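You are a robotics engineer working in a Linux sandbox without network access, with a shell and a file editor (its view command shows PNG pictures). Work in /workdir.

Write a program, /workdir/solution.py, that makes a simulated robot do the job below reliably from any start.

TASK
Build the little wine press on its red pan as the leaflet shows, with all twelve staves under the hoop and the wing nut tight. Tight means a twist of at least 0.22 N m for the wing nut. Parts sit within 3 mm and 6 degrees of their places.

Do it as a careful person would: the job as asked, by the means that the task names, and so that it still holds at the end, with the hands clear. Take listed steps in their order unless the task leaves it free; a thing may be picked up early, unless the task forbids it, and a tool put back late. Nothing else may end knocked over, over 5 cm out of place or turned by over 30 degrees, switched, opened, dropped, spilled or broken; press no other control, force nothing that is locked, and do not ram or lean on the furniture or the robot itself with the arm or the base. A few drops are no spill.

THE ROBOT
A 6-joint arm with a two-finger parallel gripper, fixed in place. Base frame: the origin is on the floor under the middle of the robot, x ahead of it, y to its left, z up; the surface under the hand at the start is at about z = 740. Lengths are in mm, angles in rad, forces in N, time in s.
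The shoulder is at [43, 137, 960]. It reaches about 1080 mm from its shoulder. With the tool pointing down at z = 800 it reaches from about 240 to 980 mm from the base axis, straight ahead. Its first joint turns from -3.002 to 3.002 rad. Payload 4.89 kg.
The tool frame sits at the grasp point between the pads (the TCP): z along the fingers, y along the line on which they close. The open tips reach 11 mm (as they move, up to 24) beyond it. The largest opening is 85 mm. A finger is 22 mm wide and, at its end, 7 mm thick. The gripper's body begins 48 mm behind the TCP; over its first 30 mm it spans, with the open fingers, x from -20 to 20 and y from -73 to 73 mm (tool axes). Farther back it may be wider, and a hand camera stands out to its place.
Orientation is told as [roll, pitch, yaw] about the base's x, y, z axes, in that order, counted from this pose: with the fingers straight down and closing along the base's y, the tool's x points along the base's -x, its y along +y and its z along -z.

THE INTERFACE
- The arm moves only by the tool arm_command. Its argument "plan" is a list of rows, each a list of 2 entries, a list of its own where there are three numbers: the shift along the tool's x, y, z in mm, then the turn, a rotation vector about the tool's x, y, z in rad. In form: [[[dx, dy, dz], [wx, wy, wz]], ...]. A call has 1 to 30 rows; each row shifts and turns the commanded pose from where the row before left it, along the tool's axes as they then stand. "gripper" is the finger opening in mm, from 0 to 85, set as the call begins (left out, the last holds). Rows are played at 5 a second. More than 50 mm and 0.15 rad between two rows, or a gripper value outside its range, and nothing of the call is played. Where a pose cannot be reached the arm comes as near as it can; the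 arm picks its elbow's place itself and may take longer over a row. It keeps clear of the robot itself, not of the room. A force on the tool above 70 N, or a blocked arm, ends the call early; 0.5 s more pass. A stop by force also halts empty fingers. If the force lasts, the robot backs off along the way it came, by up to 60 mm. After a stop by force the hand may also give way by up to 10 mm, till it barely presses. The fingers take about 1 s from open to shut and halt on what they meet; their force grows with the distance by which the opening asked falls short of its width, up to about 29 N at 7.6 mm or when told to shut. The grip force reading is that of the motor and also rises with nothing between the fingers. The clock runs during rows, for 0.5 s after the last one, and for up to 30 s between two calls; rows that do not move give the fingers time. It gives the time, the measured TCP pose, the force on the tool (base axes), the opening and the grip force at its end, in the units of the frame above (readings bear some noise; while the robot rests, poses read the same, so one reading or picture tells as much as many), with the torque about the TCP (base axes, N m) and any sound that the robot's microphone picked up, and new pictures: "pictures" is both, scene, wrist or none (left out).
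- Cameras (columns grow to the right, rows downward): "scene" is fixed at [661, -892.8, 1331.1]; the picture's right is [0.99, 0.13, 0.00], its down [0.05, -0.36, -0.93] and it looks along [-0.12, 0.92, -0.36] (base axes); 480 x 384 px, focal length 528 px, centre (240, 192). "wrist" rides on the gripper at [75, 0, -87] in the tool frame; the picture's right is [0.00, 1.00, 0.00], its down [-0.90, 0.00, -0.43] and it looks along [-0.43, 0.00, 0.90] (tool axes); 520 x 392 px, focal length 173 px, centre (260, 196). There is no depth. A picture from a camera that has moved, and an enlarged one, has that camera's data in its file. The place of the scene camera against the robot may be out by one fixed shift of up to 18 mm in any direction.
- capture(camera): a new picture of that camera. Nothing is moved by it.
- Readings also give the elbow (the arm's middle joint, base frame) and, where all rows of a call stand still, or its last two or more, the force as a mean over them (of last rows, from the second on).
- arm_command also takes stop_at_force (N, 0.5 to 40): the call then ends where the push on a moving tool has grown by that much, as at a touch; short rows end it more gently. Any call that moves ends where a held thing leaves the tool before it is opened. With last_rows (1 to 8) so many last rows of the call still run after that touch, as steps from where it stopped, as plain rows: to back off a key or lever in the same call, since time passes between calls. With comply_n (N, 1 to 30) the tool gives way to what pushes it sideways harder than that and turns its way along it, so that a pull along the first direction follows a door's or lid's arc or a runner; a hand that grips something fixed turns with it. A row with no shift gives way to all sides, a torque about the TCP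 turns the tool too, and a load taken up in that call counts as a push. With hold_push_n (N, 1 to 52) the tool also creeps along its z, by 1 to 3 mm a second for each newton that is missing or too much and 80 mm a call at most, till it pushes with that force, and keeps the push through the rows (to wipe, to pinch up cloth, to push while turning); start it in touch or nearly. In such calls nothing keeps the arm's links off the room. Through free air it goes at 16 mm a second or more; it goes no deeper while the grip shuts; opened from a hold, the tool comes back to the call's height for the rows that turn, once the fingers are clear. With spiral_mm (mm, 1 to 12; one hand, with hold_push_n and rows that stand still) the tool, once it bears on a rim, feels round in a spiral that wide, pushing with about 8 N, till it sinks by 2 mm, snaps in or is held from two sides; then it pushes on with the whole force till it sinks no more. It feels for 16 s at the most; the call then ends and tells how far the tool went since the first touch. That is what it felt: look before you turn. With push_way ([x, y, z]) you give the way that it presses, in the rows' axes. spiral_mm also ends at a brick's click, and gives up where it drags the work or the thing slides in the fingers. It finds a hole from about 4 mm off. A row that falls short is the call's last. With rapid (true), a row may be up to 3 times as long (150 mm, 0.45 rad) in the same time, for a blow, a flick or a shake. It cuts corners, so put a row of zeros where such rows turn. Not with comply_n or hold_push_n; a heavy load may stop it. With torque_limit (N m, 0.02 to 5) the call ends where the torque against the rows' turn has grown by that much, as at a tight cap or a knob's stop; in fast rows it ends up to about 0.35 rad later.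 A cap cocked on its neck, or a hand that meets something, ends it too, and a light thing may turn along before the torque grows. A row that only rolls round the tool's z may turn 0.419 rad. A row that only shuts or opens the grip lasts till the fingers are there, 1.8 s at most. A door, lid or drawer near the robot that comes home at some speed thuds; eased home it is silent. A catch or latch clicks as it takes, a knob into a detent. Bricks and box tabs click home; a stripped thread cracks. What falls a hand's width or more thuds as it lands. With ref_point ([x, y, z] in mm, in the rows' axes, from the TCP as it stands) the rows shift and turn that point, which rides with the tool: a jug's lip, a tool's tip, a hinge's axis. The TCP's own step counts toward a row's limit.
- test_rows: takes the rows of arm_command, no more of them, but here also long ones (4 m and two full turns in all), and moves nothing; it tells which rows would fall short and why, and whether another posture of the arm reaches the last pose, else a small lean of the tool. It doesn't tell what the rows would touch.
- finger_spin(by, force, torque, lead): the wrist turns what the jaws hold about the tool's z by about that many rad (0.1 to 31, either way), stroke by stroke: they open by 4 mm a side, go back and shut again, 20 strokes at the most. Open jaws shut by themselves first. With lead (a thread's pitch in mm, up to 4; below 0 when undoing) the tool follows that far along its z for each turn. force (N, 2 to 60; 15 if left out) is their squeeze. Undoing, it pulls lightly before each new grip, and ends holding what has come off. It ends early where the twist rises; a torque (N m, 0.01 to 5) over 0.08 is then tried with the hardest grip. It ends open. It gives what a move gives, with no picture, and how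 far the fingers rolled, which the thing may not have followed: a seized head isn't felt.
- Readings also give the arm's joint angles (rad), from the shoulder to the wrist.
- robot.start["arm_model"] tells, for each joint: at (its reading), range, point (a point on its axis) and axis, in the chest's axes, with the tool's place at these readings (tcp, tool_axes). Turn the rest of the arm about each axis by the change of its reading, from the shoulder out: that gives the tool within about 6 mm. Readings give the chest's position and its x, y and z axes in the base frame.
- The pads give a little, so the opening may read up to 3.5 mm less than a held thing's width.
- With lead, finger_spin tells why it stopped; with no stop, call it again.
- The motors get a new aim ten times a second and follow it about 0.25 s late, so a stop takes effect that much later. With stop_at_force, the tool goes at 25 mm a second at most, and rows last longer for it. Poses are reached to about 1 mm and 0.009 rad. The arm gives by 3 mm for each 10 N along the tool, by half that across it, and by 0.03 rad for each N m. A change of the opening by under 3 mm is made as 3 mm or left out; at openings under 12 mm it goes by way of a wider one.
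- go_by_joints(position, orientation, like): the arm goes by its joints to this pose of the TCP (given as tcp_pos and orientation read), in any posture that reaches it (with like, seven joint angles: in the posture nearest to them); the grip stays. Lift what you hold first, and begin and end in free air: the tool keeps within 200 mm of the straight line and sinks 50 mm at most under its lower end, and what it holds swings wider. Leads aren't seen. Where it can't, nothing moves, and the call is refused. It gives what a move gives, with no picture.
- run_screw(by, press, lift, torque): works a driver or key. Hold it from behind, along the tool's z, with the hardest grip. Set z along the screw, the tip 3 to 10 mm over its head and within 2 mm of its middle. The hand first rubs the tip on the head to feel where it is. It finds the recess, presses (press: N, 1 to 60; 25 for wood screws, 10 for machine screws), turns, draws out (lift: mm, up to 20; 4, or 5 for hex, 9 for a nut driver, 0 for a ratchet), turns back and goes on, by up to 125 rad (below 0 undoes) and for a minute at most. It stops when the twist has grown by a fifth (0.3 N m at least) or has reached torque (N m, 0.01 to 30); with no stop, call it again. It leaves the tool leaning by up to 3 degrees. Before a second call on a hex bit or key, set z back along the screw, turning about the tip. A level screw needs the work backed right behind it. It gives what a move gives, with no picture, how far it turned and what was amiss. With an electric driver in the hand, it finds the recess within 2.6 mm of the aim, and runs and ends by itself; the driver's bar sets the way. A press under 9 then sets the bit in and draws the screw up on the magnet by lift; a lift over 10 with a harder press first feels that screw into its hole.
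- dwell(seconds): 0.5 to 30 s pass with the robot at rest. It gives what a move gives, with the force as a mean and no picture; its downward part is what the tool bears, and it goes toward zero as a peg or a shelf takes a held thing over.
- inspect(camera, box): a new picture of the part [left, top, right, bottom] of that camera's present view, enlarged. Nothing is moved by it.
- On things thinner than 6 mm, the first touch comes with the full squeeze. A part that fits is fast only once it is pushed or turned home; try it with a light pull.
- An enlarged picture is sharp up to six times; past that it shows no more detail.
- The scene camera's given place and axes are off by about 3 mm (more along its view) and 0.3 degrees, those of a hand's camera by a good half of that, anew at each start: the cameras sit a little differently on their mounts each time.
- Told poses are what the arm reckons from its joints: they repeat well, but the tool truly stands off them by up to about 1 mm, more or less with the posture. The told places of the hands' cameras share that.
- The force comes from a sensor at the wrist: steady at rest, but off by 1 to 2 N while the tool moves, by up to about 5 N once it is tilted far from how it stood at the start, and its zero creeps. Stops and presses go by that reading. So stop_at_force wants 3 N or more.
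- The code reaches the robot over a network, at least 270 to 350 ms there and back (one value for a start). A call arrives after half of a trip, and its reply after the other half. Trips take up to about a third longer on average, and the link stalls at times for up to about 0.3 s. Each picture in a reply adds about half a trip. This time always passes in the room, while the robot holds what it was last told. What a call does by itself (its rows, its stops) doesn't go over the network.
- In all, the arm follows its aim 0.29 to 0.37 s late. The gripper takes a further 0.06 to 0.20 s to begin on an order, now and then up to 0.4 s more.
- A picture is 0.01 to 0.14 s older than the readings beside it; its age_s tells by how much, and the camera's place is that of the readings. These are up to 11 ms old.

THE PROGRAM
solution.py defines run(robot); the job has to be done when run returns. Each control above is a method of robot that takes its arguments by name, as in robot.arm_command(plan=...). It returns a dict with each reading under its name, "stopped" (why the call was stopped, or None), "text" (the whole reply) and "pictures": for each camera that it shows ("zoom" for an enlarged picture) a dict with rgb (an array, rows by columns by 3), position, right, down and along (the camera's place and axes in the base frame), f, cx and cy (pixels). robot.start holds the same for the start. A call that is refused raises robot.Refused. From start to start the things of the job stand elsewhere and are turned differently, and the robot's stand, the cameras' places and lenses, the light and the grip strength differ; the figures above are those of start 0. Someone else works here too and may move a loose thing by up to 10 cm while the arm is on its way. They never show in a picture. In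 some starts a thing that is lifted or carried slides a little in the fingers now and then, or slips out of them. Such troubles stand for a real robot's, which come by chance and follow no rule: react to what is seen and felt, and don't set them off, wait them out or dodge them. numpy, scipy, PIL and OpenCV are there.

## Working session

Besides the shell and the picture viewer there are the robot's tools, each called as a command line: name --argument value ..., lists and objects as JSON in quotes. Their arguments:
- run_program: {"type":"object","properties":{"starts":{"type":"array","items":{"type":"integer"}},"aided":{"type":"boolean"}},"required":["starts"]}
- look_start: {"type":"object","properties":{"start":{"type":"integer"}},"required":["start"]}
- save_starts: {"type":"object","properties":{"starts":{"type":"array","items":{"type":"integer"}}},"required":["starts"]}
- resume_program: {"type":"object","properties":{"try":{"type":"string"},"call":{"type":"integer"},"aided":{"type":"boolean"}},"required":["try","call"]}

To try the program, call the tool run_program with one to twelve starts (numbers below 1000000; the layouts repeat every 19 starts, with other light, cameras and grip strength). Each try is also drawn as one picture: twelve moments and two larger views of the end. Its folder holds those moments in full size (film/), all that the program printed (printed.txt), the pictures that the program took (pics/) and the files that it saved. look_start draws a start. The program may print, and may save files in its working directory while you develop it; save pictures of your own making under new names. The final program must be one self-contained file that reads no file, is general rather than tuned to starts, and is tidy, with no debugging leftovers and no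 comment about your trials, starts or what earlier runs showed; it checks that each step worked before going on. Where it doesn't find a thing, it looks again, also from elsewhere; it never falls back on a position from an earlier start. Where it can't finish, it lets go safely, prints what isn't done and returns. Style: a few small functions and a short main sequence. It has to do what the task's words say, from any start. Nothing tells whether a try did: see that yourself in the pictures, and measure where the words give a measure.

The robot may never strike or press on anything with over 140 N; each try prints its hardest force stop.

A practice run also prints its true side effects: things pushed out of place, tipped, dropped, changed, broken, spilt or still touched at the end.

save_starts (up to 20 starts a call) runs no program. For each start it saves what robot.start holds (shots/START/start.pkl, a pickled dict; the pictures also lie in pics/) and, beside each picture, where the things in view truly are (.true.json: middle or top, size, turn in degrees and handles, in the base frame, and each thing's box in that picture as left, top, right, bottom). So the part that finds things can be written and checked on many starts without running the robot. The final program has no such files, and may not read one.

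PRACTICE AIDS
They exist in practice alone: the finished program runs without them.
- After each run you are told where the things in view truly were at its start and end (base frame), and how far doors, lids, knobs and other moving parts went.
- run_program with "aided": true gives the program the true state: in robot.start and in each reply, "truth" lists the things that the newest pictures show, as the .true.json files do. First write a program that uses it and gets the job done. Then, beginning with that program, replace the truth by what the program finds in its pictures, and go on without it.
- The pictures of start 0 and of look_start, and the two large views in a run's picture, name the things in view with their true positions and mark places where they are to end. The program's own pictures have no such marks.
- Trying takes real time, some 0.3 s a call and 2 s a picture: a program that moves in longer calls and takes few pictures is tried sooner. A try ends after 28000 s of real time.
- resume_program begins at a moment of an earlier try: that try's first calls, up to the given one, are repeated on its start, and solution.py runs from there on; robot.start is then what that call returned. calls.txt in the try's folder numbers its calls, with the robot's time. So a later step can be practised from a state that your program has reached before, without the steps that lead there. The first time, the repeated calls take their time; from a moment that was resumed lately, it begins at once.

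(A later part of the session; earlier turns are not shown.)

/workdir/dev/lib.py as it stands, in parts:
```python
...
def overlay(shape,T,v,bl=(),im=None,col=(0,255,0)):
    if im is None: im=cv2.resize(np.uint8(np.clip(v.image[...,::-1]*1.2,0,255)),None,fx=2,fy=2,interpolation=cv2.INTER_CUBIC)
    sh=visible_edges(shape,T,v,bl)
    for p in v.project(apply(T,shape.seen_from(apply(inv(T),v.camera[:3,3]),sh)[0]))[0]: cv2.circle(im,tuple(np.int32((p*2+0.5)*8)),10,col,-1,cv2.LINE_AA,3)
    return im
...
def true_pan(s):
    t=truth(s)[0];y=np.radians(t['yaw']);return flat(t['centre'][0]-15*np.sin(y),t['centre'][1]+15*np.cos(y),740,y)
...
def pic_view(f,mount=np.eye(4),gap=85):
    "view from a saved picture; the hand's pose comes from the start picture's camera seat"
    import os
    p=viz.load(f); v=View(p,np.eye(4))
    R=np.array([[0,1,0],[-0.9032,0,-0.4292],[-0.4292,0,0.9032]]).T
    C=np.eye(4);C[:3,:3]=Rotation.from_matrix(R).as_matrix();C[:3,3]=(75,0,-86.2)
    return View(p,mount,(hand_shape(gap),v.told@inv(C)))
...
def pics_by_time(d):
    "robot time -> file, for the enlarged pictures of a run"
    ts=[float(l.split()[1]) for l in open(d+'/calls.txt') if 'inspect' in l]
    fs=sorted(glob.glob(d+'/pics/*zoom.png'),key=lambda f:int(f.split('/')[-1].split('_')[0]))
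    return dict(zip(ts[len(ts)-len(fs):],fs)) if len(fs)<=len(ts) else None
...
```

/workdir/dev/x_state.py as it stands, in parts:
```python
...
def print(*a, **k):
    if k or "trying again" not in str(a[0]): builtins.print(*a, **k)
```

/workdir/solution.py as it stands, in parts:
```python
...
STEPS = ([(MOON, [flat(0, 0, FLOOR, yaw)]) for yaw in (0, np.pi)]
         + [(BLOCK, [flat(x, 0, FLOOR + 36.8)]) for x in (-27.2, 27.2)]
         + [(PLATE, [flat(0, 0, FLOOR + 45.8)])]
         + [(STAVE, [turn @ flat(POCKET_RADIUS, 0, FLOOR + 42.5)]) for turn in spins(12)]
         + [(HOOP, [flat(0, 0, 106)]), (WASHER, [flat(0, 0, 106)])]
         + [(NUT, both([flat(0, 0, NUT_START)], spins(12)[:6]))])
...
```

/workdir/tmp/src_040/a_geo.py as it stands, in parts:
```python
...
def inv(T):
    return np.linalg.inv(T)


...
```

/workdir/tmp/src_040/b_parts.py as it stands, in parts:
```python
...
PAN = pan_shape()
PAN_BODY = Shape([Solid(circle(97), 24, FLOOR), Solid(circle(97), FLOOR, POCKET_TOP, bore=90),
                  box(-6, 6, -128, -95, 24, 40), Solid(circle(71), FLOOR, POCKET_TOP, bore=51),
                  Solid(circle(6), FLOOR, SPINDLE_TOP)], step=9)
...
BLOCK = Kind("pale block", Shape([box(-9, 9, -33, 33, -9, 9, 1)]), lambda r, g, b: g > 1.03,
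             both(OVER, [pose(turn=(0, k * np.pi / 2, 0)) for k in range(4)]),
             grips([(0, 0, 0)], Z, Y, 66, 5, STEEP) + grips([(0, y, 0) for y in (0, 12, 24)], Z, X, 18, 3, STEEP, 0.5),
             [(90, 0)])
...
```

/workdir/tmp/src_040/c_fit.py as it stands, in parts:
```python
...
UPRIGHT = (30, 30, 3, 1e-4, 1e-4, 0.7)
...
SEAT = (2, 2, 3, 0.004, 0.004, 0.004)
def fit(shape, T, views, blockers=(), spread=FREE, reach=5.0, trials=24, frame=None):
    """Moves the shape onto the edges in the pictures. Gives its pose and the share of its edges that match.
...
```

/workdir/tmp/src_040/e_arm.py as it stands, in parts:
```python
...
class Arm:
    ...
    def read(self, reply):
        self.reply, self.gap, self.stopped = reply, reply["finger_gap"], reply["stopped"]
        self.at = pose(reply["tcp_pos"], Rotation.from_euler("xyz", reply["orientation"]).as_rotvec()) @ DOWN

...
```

View /workdir/tmp/a.png

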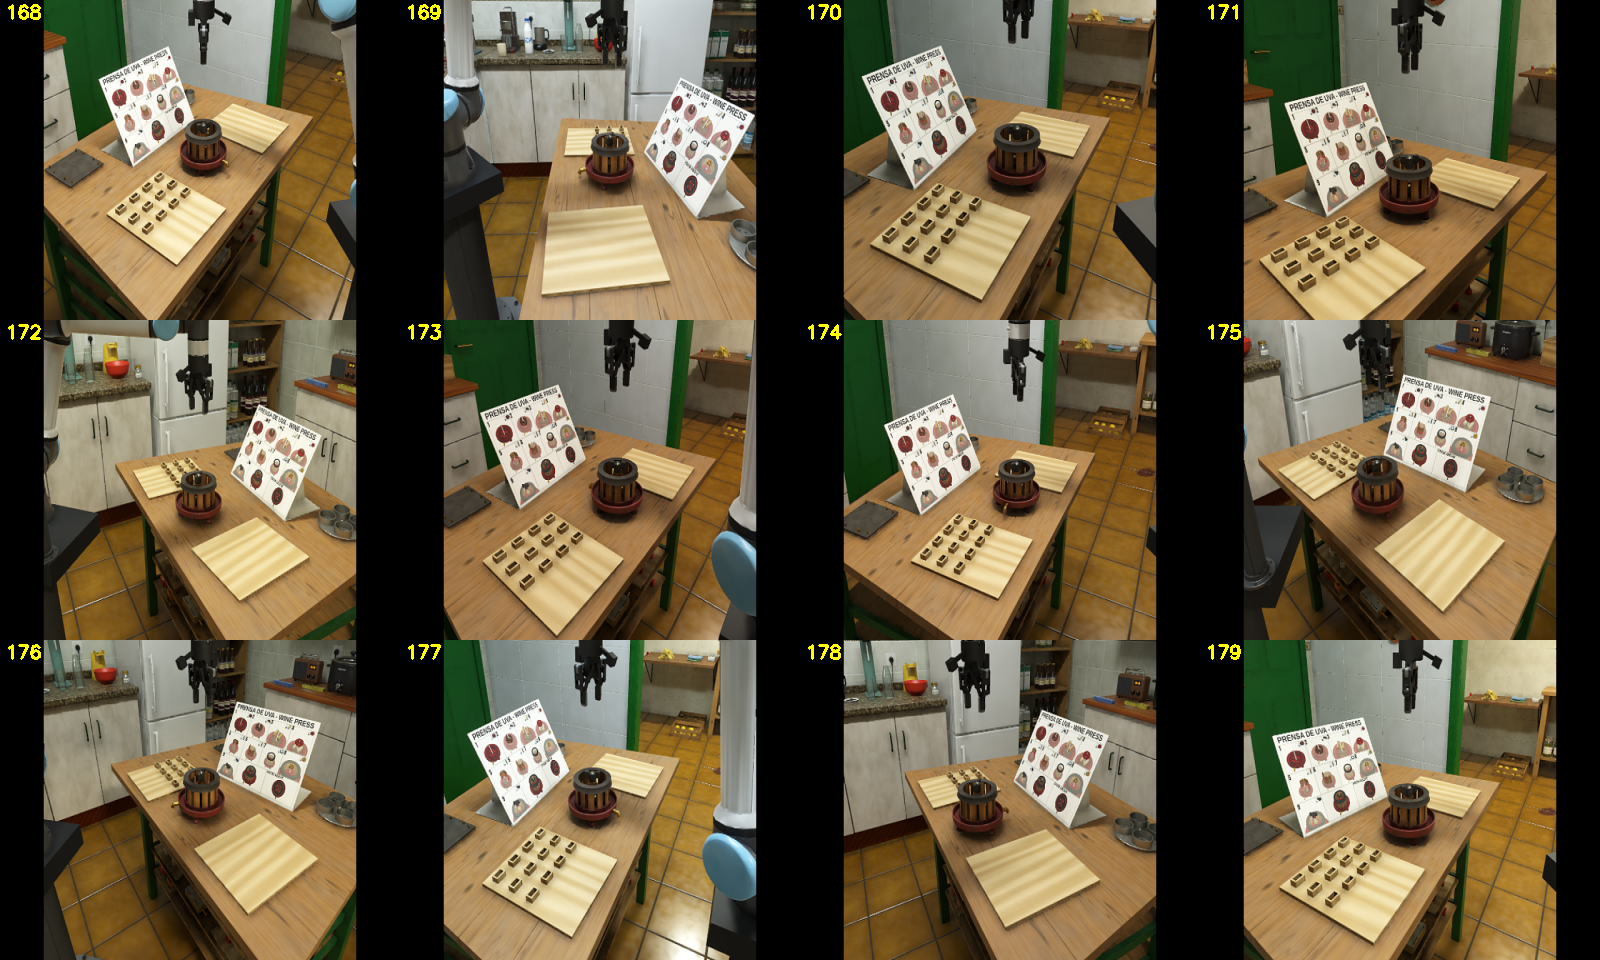

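```bash
cd /workdir && python3 - <<'EOF'
exec(open('/workdir/dev/lib.py').read())
d='/workdir/runs/042_start168';m=pics_by_time(d);ts=sorted(m)
pan=true_pan(168);best=None
for k in range(1,5):
    cal=[pic_view(m[t]) for t in ts[k:k+7]]
    P,sh=fit(PAN,pan,cal,spread=UPRIGHT+SEAT,reach=8,trials=30)
    if best is None or sh>best[1]: best=(P,sh,inv(cal[0].told)@cal[0].camera)
pan,_,mount=best
print('goals',[(pan@STEPS[i][1][0])[:3,3].round(1) for i in (2,3)])
built=[(k.shape,pan@p[0]) for k,p in STEPS[:19]]+[(PAN_BODY,pan)]
fs=[d+'/pics/121_zoom.png',d+'/pics/127_zoom.png']+[m[t] for t in (ts[-14],ts[-2],ts[-1])]
ims=[]
for n,f in enumerate(fs):
    v=pic_view(f,mount,68);im=None
    for i in (2,3):
        bl=[x for j,x in enumerate(built) if j!=i and (n>1 or j<4 or j==19)]
        im=overlay(BLOCK.shape,built[i][1],v,bl,im,(0,255,0) if i==2 else (255,255,0))
    ims.append(cv2.resize(im,(520,392),interpolation=cv2.INTER_AREA))
film=cv2.imread(d+'/film.png')[600:1000,694:1226]
ims.append(cv2.resize(film,(520,392)))
cv2.imwrite('tmp/a.png',np.vstack([np.hstack(ims[:3]),np.hstack(ims[3:])]))
EOF
```

```text
goals [array([504.5, 516.1, 810.8]), array([542.6, 477.3, 810.8])]
```

View /workdir/tmp/a.png

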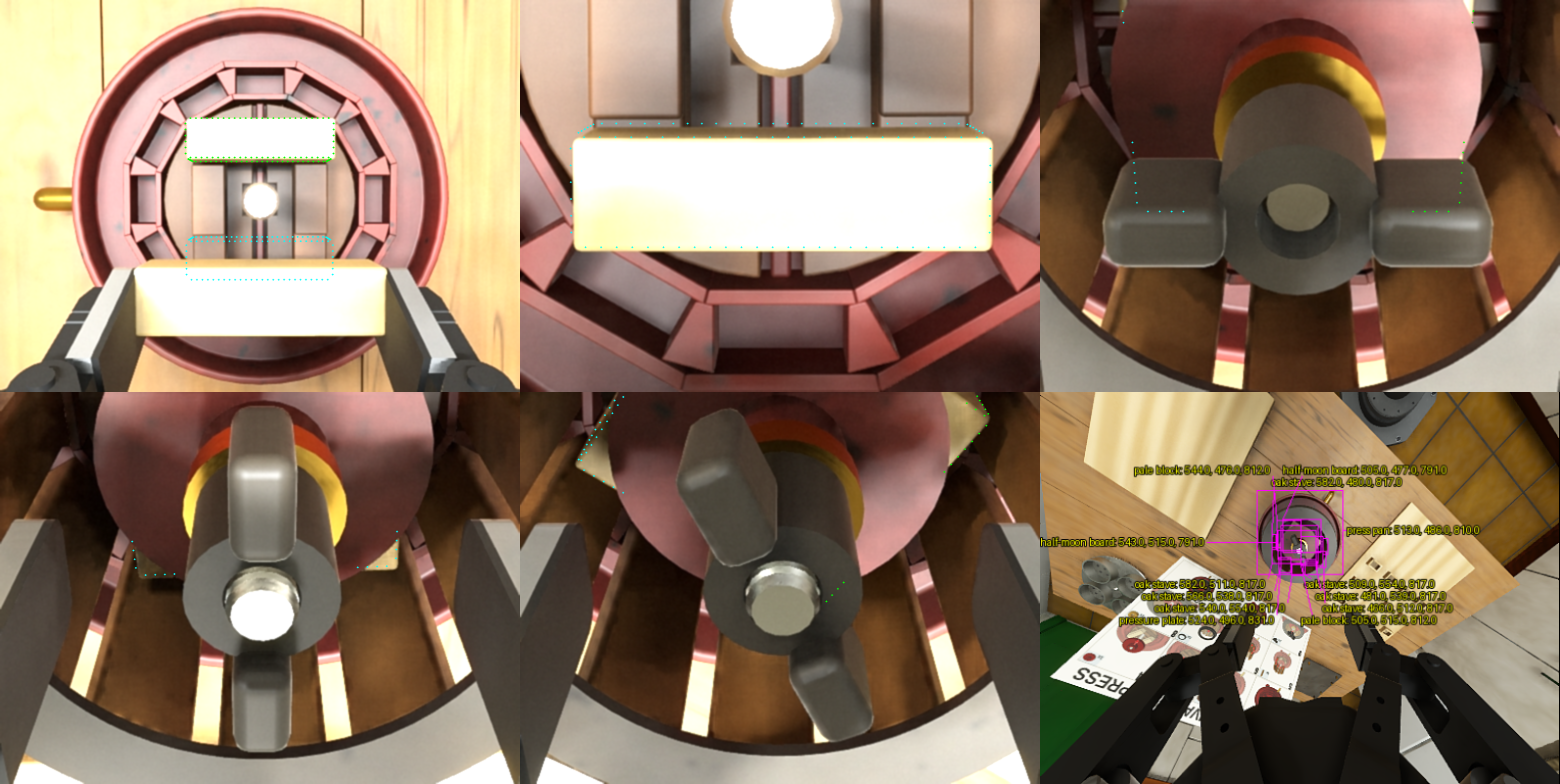

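```bash
cd /workdir; cmp solution.py tmp/final_042.py
```

```text
(no output)
```

run_program --starts '[180,181,182,183,184,185,186]'

```text
start 180: the program ran to its end; ended at 1203 s after 486 calls; force stops 0; side effects: none; picture: runs/043_start180/film.png
truly, at the start (base frame, mm): press pan middle [595.0, -16.0, 810.0], turned -76.0 degrees; oak stave middle [728.0, 390.0, 792.0], turned -86.0 degrees; oak stave middle [733.0, 325.0, 792.0], turned -86.0 degrees; oak stave middle [738.0, 260.0, 792.0], turned -86.0 degrees; oak stave middle [743.0, 196.0, 792.0], turned -86.0 degrees; oak stave middle [663.0, 385.0, 792.0], turned -86.0 degrees; oak stave middle [668.0, 320.0, 792.0], turned -86.0 degrees; oak stave middle [673.0, 256.0, 792.0], turned -86.0 degrees; oak stave middle [678.0, 191.0, 792.0], turned -86.0 degrees; oak stave middle [599.0, 380.0, 792.0], turned -86.0 degrees; oak stave middle [603.0, 316.0, 792.0], turned -86.0 degrees; oak stave middle [608.0, 251.0, 792.0], turned -86.0 degrees; oak stave middle [613.0, 186.0, 792.0], turned -86.0 degrees; half-moon board middle [465.0, -296.0, 766.0], turned 11.0 degrees; pale block middle [500.0, 438.0, 749.0], turned -98.0 degrees; half-moon board middle [491.0, -455.0, 766.0], turned 153.0 degrees
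truly, at the end (base frame, mm): press pan middle [595.0, -16.0, 810.0], turned -76.0 degrees; oak stave middle [593.0, -70.0, 817.0], turned 164.0 degrees; oak stave middle [552.0, 4.0, 817.0], turned -106.0 degrees; oak stave middle [627.0, 45.0, 817.0], turned 164.0 degrees; oak stave middle [667.0, -30.0, 817.0], turned -107.0 degrees; oak stave middle [568.0, 31.0, 817.0], turned -136.0 degrees; oak stave middle [653.0, 29.0, 817.0], turned 134.0 degrees; oak stave middle [651.0, -57.0, 817.0], turned -136.0 degrees; oak stave middle [552.0, -27.0, 817.0], turned 104.0 degrees; oak stave middle [595.0, 45.0, 817.0], turned -166.0 degrees; oak stave middle [668.0, 1.0, 817.0], turned 104.0 degrees; oak stave middle [623.0, -71.0, 817.0], turned -166.0 degrees; half-moon board middle [635.0, -6.0, 791.0], turned -76.0 degrees; pale block middle [616.0, -39.0, 812.0], turned 41.0 degrees; half-moon board middle [583.0, -19.0, 791.0], turned 104.0 degrees; pale block middle [603.0, 14.0, 812.0], turned -76.0 degrees
red plate: the part slipped out of the fingers; trying again
The wing nut is tight, at 0.46 N m.

start 181: the program ran to its end; ended at 1149 s after 455 calls; force stops 0; side effects: none; picture: runs/043_start181/film.png
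truly, at the start (base frame, mm): press pan middle [698.0, -170.0, 810.0], turned -33.0 degrees; oak stave middle [850.0, 225.0, 792.0], turned -90.0 degrees; oak stave middle [850.0, 160.0, 792.0], turned -90.0 degrees; oak stave middle [850.0, 95.0, 792.0], turned -90.0 degrees; oak stave middle [850.0, 30.0, 792.0], turned -90.0 degrees; oak stave middle [785.0, 225.0, 792.0], turned -90.0 degrees; oak stave middle [785.0, 160.0, 792.0], turned -90.0 degrees; oak stave middle [785.0, 95.0, 792.0], turned -90.0 degrees; oak stave middle [785.0, 30.0, 792.0], turned -90.0 degrees; oak stave middle [720.0, 225.0, 792.0], turned -90.0 degrees; oak stave middle [720.0, 160.0, 792.0], turned -90.0 degrees; oak stave middle [720.0, 95.0, 792.0], turned -90.0 degrees; oak stave middle [720.0, 30.0, 792.0], turned -90.0 degrees; half-moon board middle [632.0, -423.0, 766.0], turned 16.0 degrees; pale block middle [594.0, 131.0, 759.0], turned -44.0 degrees; half-moon board middle [612.0, -538.0, 766.0], turned -90.0 degrees
truly, at the end (base frame, mm): press pan middle [698.0, -170.0, 810.0], turned -33.0 degrees; oak stave middle [733.0, -211.0, 817.0], turned -153.0 degrees; oak stave middle [652.0, -184.0, 817.0], turned 117.0 degrees; oak stave middle [679.0, -104.0, 817.0], turned 27.0 degrees; oak stave middle [760.0, -130.0, 817.0], turned -64.0 degrees; oak stave middle [702.0, -217.0, 817.0], turned 177.0 degrees; oak stave middle [709.0, -98.0, 817.0], turned -3.0 degrees; oak stave middle [766.0, -162.0, 817.0], turned -94.0 degrees; oak stave middle [673.0, -208.0, 817.0], turned 147.0 degrees; oak stave middle [656.0, -124.0, 817.0], turned -123.0 degrees; oak stave middle [739.0, -108.0, 817.0], turned -33.0 degrees; oak stave middle [756.0, -190.0, 817.0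], turned 57.0 degrees; half-moon board middle [721.0, -135.0, 791.0], turned -33.0 degrees; pale block middle [684.0, -143.0, 812.0], turned -33.0 degrees; half-moon board middle [692.0, -180.0, 791.0], turned 147.0 degrees; pale block middle [729.0, -173.0, 812.0], turned -33.0 degrees
The wing nut is tight, at 0.52 N m.

start 182: the program ran to its end; ended at 1197 s after 473 calls; force stops 0; side effects: none; picture: runs/043_start182/film.png
truly, at the start (base frame, mm): press pan middle [470.0, -487.0, 810.0], turned -125.0 degrees; oak stave middle [818.0, -266.0, 792.0], turned -134.0 degrees; oak stave middle [773.0, -313.0, 792.0], turned -134.0 degrees; oak stave middle [728.0, -359.0, 792.0], turned -134.0 degrees; oak stave middle [683.0, -406.0, 792.0], turned -134.0 degrees; oak stave middle [771.0, -221.0, 792.0], turned -134.0 degrees; oak stave middle [726.0, -267.0, 792.0], turned -134.0 degrees; oak stave middle [681.0, -314.0, 792.0], turned -134.0 degrees; oak stave middle [636.0, -361.0, 792.0], turned -134.0 degrees; oak stave middle [725.0, -175.0, 792.0], turned -134.0 degrees; oak stave middle [679.0, -222.0, 792.0], turned -134.0 degrees; oak stave middle [634.0, -269.0, 792.0], turned -134.0 degrees; oak stave middle [589.0, -316.0, 792.0], turned -134.0 degrees; half-moon board middle [223.0, -632.0, 766.0], turned 111.0 degrees; pale block middle [600.0, -237.0, 759.0], turned -73.0 degrees; half-moon board middle [72.0, -672.0, 766.0], turned -166.0 degrees
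truly, at the end (base frame, mm): press pan middle [470.0, -487.0, 810.0], turned -125.0 degrees; oak stave middle [427.0, -521.0, 817.0], turned 115.0 degrees; oak stave middle [456.0, -441.0, 817.0], turned -155.0 degrees; oak stave middle [537.0, -471.0, 817.0], turned 114.0 degrees; oak stave middle [507.0, -550.0, 817.0], turned -155.0 degrees; oak stave middle [433.0, -461.0, 817.0], turned 55.0 degrees; oak stave middle [516.0, -447.0, 817.0], turned 145.0 degrees; oak stave middle [531.0, -530.0, 817.0], turned 55.0 degrees; oak stave middle [447.0, -545.0, 817.0], turned 145.0 degrees; oak stave middle [488.0, -436.0, 817.0], turned 175.0 degrees; oak stave middle [542.0, -501.0, 817.0], turned 85.0 degrees; oak stave middle [477.0, -555.0, 817.0], turned 175.0 degrees; half-moon board middle [503.0, -511.0, 791.0], turned -125.0 degrees; pale block middle [498.0, -473.0, 812.0], turned -126.0 degrees; half-moon board middle [460.0, -480.0, 791.0], turned 55.0 degrees; pale block middle [466.0, -517.0, 812.0], turned 55.0 degrees
half-moon board: the part slipped out of the fingers; trying again
The wing nut is tight, at 0.44 N m.

start 183: the program ran to its end; ended at 1222 s after 501 calls; force stops 0; side effects: none; picture: runs/043_start183/film.png
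truly, at the start (base frame, mm): press pan middle [606.0, -224.0, 810.0], turned -22.0 degrees; oak stave middle [950.0, -10.0, 792.0], turned -137.0 degrees; oak stave middle [903.0, -55.0, 792.0], turned -137.0 degrees; oak stave middle [855.0, -99.0, 792.0], turned -137.0 degrees; oak stave middle [808.0, -143.0, 792.0], turned -137.0 degrees; oak stave middle [906.0, 37.0, 792.0], turned -137.0 degrees; oak stave middle [858.0, -7.0, 792.0], turned -137.0 degrees; oak stave middle [811.0, -51.0, 792.0], turned -137.0 degrees; oak stave middle [763.0, -96.0, 792.0], turned -137.0 degrees; oak stave middle [861.0, 85.0, 792.0], turned -137.0 degrees; oak stave middle [814.0, 41.0, 792.0], turned -137.0 degrees; oak stave middle [766.0, -4.0, 792.0], turned -137.0 degrees; oak stave middle [719.0, -48.0, 792.0], turned -137.0 degrees; half-moon board middle [350.0, -289.0, 766.0], turned -137.0 degrees; pale block middle [794.0, 77.0, 759.0], turned -54.0 degrees; half-moon board middle [169.0, -403.0, 764.0], turned -11.0 degrees
truly, at the end (base frame, mm): press pan middle [607.0, -224.0, 810.0], turned -22.0 degrees; oak stave middle [649.0, -257.0, 817.0], turned -143.0 degrees; oak stave middle [564.0, -246.0, 817.0], turned -52.0 degrees; oak stave middle [576.0, -162.0, 817.0], turned -143.0 degrees; oak stave middle [660.0, -173.0, 817.0], turned 128.0 degrees; oak stave middle [589.0, -265.0, 817.0], turned 158.0 degrees; oak stave middle [557.0, -187.0, 817.0], turned 68.0 degrees; oak stave middle [635.0, -154.0, 817.0], turned 158.0 degrees; oak stave middle [668.0, -232.0, 817.0], turned 68.0 degrees; oak stave middle [620.0, -270.0, 817.0], turned -173.0 degrees; oak stave middle [552.0, -217.0, 817.0], turned 98.0 degrees; oak stave middle [605.0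, -151.0, 817.0], turned -172.0 degrees; oak stave middle [672.0, -201.0, 817.0], turned 98.0 degrees; half-moon board middle [624.0, -185.0, 791.0], turned -22.0 degrees; pale block middle [637.0, -220.0, 812.0], turned 158.0 degrees; half-moon board middle [602.0, -233.0, 791.0], turned 157.0 degrees
pale block: the part slipped out of the fingers; trying again
oak stave: the part slipped out of the fingers; trying again
The wing nut is tight, at 0.49 N m.

start 184: the program ran to its end; ended at 1081 s after 421 calls; force stops 0; side effects: none; picture: runs/043_start184/film.png
truly, at the start (base frame, mm): press pan middle [623.0, -300.0, 810.0], turned -54.0 degrees; oak stave middle [965.0, -90.0, 792.0], turned -138.0 degrees; oak stave middle [917.0, -133.0, 792.0], turned -138.0 degrees; oak stave middle [869.0, -177.0, 792.0], turned -138.0 degrees; oak stave middle [821.0, -221.0, 792.0], turned -138.0 degrees; oak stave middle [922.0, -42.0, 792.0], turned -138.0 degrees; oak stave middle [874.0, -85.0, 792.0], turned -138.0 degrees; oak stave middle [825.0, -129.0, 792.0], turned -138.0 degrees; oak stave middle [777.0, -173.0, 792.0], turned -138.0 degrees; oak stave middle [878.0, 7.0, 792.0], turned -138.0 degrees; oak stave middle [830.0, -37.0, 792.0], turned -138.0 degrees; oak stave middle [782.0, -81.0, 792.0], turned -138.0 degrees; oak stave middle [734.0, -125.0, 792.0], turned -138.0 degrees; half-moon board middle [281.0, -410.0, 766.0], turned 128.0 degrees; pale block middle [770.0, 124.0, 758.0], turned -117.0 degrees; half-moon board middle [202.0, -455.0, 766.0], turned 131.0 degrees
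truly, at the end (base frame, mm): press pan middle [623.0, -300.0, 810.0], turned -54.0 degrees; oak stave middle [641.0, -351.0, 817.0], turned -175.0 degrees; oak stave middle [629.0, -232.0, 817.0], turned -174.0 degrees; oak stave middle [695.0, -286.0, 817.0], turned 96.0 degrees; oak stave middle [586.0, -326.0, 817.0], turned 125.0 degrees; oak stave middle [600.0, -243.0, 817.0], turned -144.0 degrees; oak stave middle [683.0, -257.0, 817.0], turned 125.0 degrees; oak stave middle [670.0, -341.0, 817.0], turned -144.0 degrees; oak stave middle [610.0, -346.0, 817.0], turned 156.0 degrees; oak stave middle [580.0, -268.0, 817.0], turned 66.0 degrees; oak stave middle [659.0, -237.0, 817.0], turned 155.0 degrees; oak stave middle [690.0, -317.0, 817.0], turned 66.0 degrees; half-moon board middle [656.0, -276.0, 791.0], turned -54.0 degrees; pale block middle [650.0, -314.0, 812.0], turned 126.0 degrees; half-moon board middle [614.0, -308.0, 791.0], turned 126.0 degrees; pale block middle [619.0, -270.0, 812.0], turned 126.0 degrees
The wing nut is tight, at 0.43 N m.

start 185: the program ran to its end; ended at 1108 s after 428 calls; force stops 0; side effects: none; picture: runs/043_start185/film.png
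truly, at the start (base frame, mm): press pan middle [579.0, 330.0, 810.0], turned 63.0 degrees; oak stave middle [401.0, 734.0, 792.0], turned -46.0 degrees; oak stave middle [446.0, 687.0, 792.0], turned -46.0 degrees; oak stave middle [491.0, 641.0, 792.0], turned -46.0 degrees; oak stave middle [537.0, 594.0, 792.0], turned -46.0 degrees; oak stave middle [354.0, 688.0, 792.0], turned -46.0 degrees; oak stave middle [399.0, 642.0, 792.0], turned -46.0 degrees; oak stave middle [445.0, 595.0, 792.0], turned -46.0 degrees; oak stave middle [490.0, 549.0, 792.0], turned -46.0 degrees; oak stave middle [307.0, 643.0, 792.0], turned -46.0 degrees; oak stave middle [353.0, 597.0, 792.0], turned -46.0 degrees; oak stave middle [398.0, 550.0, 792.0], turned -46.0 degrees; oak stave middle [443.0, 503.0, 792.0], turned -46.0 degrees; half-moon board middle [663.0, 83.0, 766.0], turned -174.0 degrees; pale block middle [336.0, 508.0, 759.0], turned -28.0 degrees; half-moon board middle [810.0, -40.0, 766.0], turned 105.0 degrees
truly, at the end (base frame, mm): press pan middle [579.0, 330.0, 810.0], turned 63.0 degrees; oak stave middle [616.0, 369.0, 817.0], turned 123.0 degrees; oak stave middle [598.0, 286.0, 817.0], turned -147.0 degrees; oak stave middle [516.0, 303.0, 817.0], turned 123.0 degrees; oak stave middle [533.0, 387.0, 817.0], turned 33.0 degrees; oak stave middle [625.0, 339.0, 817.0], turned -87.0 degrees; oak stave middle [506.0, 333.0, 817.0], turned -87.0 degrees; oak stave middle [562.0, 396.0, 817.0], turned 3.0 degrees; oak stave middle [619.0, 309.0, 817.0], turned -117.0 degrees; oak stave middle [538.0, 283.0, 817.0], turned 153.0 degrees; oak stave middle [512.0, 364.0, 817.0], turned -117.0 degrees; oak stave middle [593.0, 389.0, 817.0], turned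 -27.0 degrees; half-moon board middle [542.0, 348.0, 791.0], turned 63.0 degrees; pale block middle [555.0, 311.0, 812.0], turned -116.0 degrees; half-moon board middle [589.0, 324.0, 791.0], turned -117.0 degrees; pale block middle [578.0, 362.0, 812.0], turned -116.0 degrees
The wing nut is tight, at 0.49 N m.

start 186: the program ran to its end; ended at 1485 s after 579 calls; force stops 0; side effects: none; picture: runs/043_start186/film.png
truly, at the start (base frame, mm): press pan middle [665.0, -71.0, 810.0], turned -120.0 degrees; oak stave middle [850.0, 325.0, 792.0], turned -90.0 degrees; oak stave middle [850.0, 260.0, 792.0], turned -90.0 degrees; oak stave middle [850.0, 195.0, 792.0], turned -90.0 degrees; oak stave middle [850.0, 130.0, 792.0], turned -90.0 degrees; oak stave middle [785.0, 325.0, 792.0], turned -90.0 degrees; oak stave middle [785.0, 260.0, 792.0], turned -90.0 degrees; oak stave middle [785.0, 195.0, 792.0], turned -90.0 degrees; oak stave middle [785.0, 130.0, 792.0], turned -90.0 degrees; oak stave middle [720.0, 325.0, 792.0], turned -90.0 degrees; oak stave middle [720.0, 260.0, 792.0], turned -90.0 degrees; oak stave middle [720.0, 195.0, 792.0], turned -90.0 degrees; oak stave middle [720.0, 130.0, 792.0], turned -90.0 degrees; half-moon board middle [590.0, -323.0, 766.0], turned -86.0 degrees; pale block middle [879.0, 386.0, 749.0], turned 72.0 degrees; half-moon board middle [598.0, -453.0, 766.0], turned -86.0 degrees
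truly, at the end (base frame, mm): press pan middle [665.0, -71.0, 810.0], turned -120.0 degrees; oak stave middle [648.0, -27.0, 817.0], turned -150.0 degrees; oak stave middle [730.0, -49.0, 817.0], turned 120.0 degrees; oak stave middle [709.0, -131.0, 817.0], turned 30.0 degrees; oak stave middle [618.0, -79.0, 817.0], turned 90.0 degrees; oak stave middle [678.0, -19.0, 817.0], turned -180.0 degrees; oak stave middle [738.0, -79.0, 817.0], turned 90.0 degrees; oak stave middle [678.0, -138.0, 817.0], turned 0.0 degrees; oak stave middle [626.0, -50.0, 817.0], turned -120.0 degrees; oak stave middle [708.0, -26.0, 817.0], turned 150.0 degrees; oak stave middle [730.0, -108.0, 817.0], turned -120.0 degrees; oak stave middle [648.0, -131.0, 817.0], turned -30.0 degrees; half-moon board middle [701.0, -92.0, 791.0], turned -120.0 degrees; pale block middle [666.0, -103.0, 812.0], turned -175.0 degrees; half-moon board middle [655.0, -65.0, 791.0], turned 60.0 degrees; pale block middle [692.0, -56.0, 812.0], turned 60.0 degrees
oak stave: the part slipped out of the fingers; trying again
oak stave: it is not near where it was; trying again
oak stave: the part slipped out of the fingers; trying again
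The wing nut is tight, at 0.47 N m.
```

```bash
cd /workdir && cmp solution.py tmp/final_042.py && echo "solution.py = final_042"; python3 dev/t_end.py 043; python3 - <<'EOF'
exec(open('/workdir/dev/lib.py').read())
ims=[]
for d in sorted(glob.glob('/workdir/runs/043_*')):
    im=cv2.resize(cv2.imread(sorted(glob.glob(d+'/film/*.png'))[-1]),(400,320),interpolation=cv2.INTER_AREA); cv2.putText(im,d[-3:],(5,18),0,.6,(0,255,255),2); ims.append(im)
ims.append(np.zeros_like(ims[0]))
for s in (180,186):
    d=f'/workdir/runs/043_start{s}';m=pics_by_time(d);ts=sorted(m);pan=true_pan(s);best=None
    for k in range(1,5):
        cal=[pic_view(m[t]) for t in ts[k:k+7]]
        P,sh=fit(PAN,pan,cal,spread=UPRIGHT+SEAT,reach=8,trials=30)
        if best is None or sh>best[1]: best=(P,sh,inv(cal[0].told)@cal[0].camera)
    pan,_,mount=best;built=[(k.shape,pan@p[0]) for k,p in STEPS[:19]]+[(PAN_BODY,pan)]
    for t in ts[-2:]:
        v=pic_view(m[t],mount,68);im=None
        for i in (2,3): im=overlay(BLOCK.shape,built[i][1],v,[x for j,x in enumerate(built) if j!=i],im,(0,255,0) if i==2 else (255,255,0))
        im=cv2.resize(im,(400,320),interpolation=cv2.INTER_AREA); cv2.putText(im,str(s),(5,18),0,.6,(0,255,255),2); ims.append(im)
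cv2.imwrite('/workdir/tmp/a.png',np.vstack([np.hstack(ims[k:k+4]) for k in (0,4,8)]))
EOF
sed -n 1,22p solution.py; grep -n -i -E "open\(|truth|pickle|start [0-9]|trial run|#D" solution.py
```

```text
solution.py = final_042
180 board 0.82/1.3mm/0d board 0.86/0.7mm/0d block 0.93/0.3mm/0d block 0.87/0.4mm/0d plate 0.78/0.9mm/0d stave 0.88/0.7mm/0d stave 0.88/0.8mm/0d stave 0.73/0.2mm/0d hoop 0.87/1.0mm/0d washe 0.92/0.1mm/0d
181 board 0.83/2.0mm/1d board 0.81/1.0mm/0d block 0.90/0.6mm/0d block 0.95/1.1mm/0d plate 0.93/1.6mm/0d stave 0.89/0.3mm/0d stave 0.80/0.1mm/1d stave 0.74/0.5mm/4d hoop 0.89/0.5mm/0d washe 0.94/0.4mm/0d
182 board 0.78/0.9mm/0d board 0.79/1.1mm/0d block 0.92/0.2mm/0d block 0.89/0.4mm/0d plate 0.89/0.8mm/0d stave 0.88/0.7mm/0d stave 0.90/0.1mm/0d stave 0.74/0.2mm/0d hoop 0.86/1.3mm/0d washe 0.94/0.3mm/0d
183 board 0.78/1.2mm/0d board 0.86/0.8mm/0d block 0.94/1.1mm/0d block 0.91/0.5mm/0d plate 0.86/1.7mm/0d stave 0.88/0.6mm/0d stave 0.83/0.7mm/1d stave 0.74/0.2mm/0d hoop 0.86/1.1mm/0d washe 0.92/0.9mm/0d
184 board 0.82/0.7mm/0d board 0.81/1.0mm/0d block 0.94/0.1mm/0d block 0.89/0.7mm/0d plate 0.85/0.8mm/0d stave 0.87/0.6mm/0d stave 0.82/0.6mm/1d stave 0.73/0.4mm/0d hoop 0.88/0.9mm/0d washe 0.93/0.3mm/0d
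185 board 0.81/1.4mm/0d board 0.84/1.3mm/0d block 0.93/1.0mm/0d block 0.88/0.7mm/0d plate 0.84/0.6mm/0d stave 0.89/0.9mm/0d stave 0.80/0.5mm/1d stave 0.71/0.6mm/0d hoop 0.86/0.2mm/0d washe 0.93/0.5mm/0d
186 board 0.83/1.0mm/0d board 0.84/0.9mm/0d block 0.95/0.2mm/0d block 0.94/0.7mm/0d plate 0.87/0.5mm/0d stave 0.70/0.6mm/1d stave 0.87/0.7mm/1d stave 0.74/0.7mm/1d hoop 0.86/0.4mm/0d washe 0.93/0.6mm/0d
[]
"""Builds the little wine press: half-moon boards, blocks, plate, staves, hoop, washer, wing nut.

Every part is found by matching a model of its edges to pictures of the hand's camera. A grasp is
chosen that is in reach and clear of the other things both where the part lies and where it goes;
a part that lies wrongly is first stood upright. Lengths are in mm, poses are 4 x 4 matrices.
"""
import collections
import contextlib
import functools
import itertools

import cv2
import numpy as np
from scipy import ndimage
from scipy.spatial.transform import Rotation

UP = np.array([0.0, 0.0, 1.0])


class Stuck(Exception):
    """The job cannot go on."""
```

View /workdir/tmp/a.png

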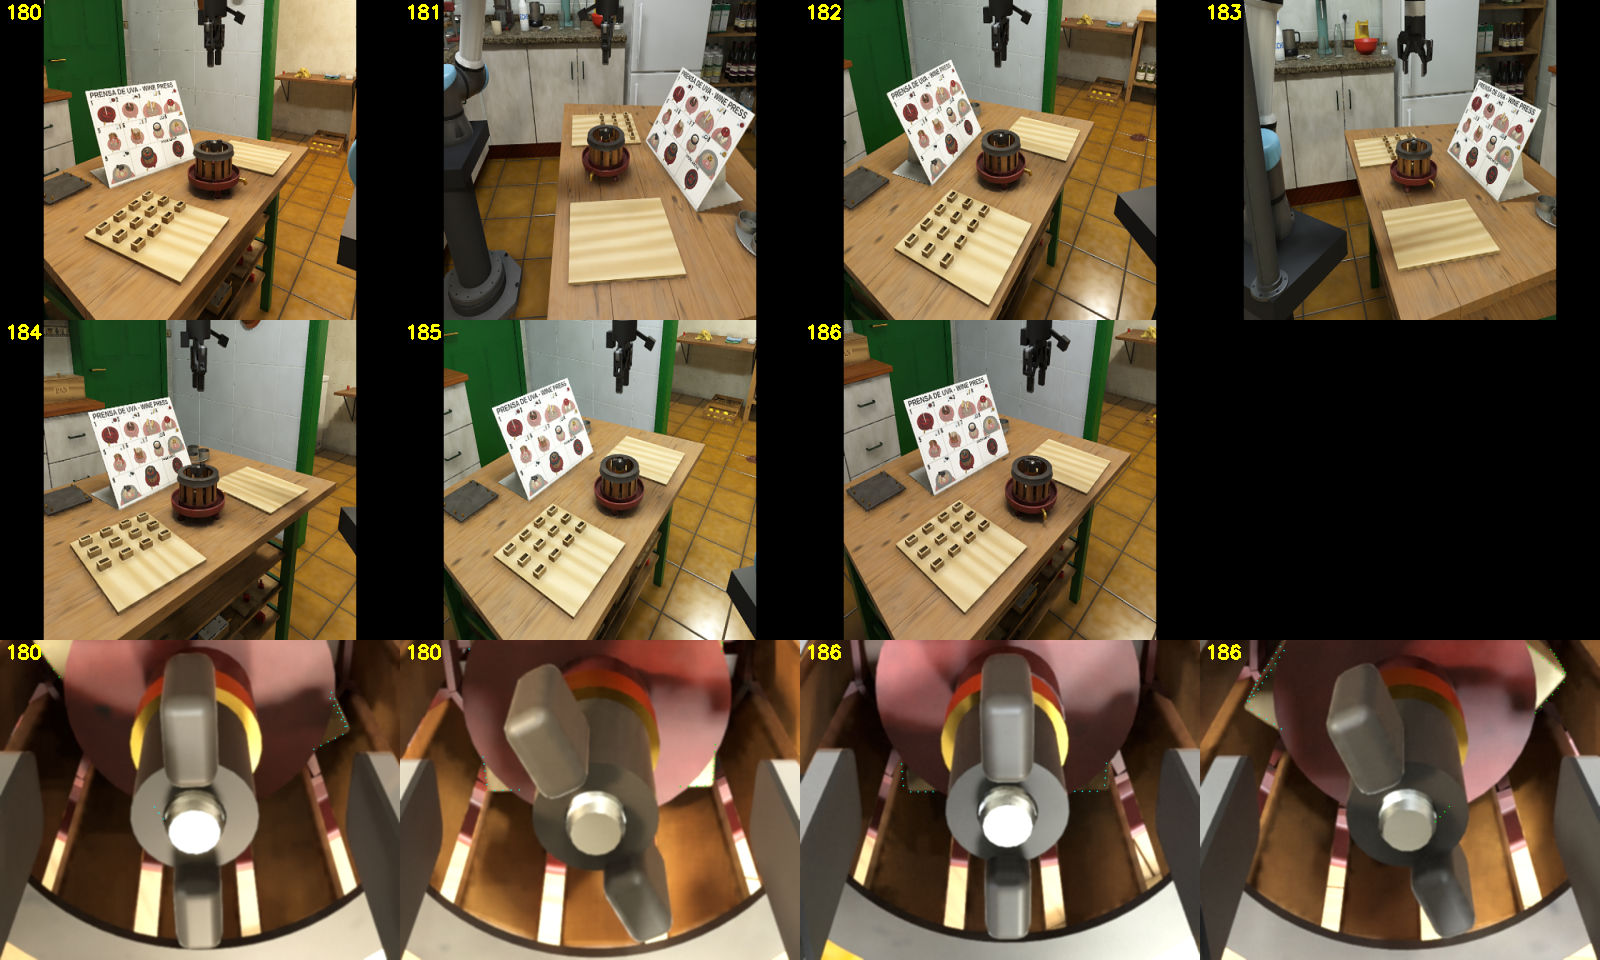

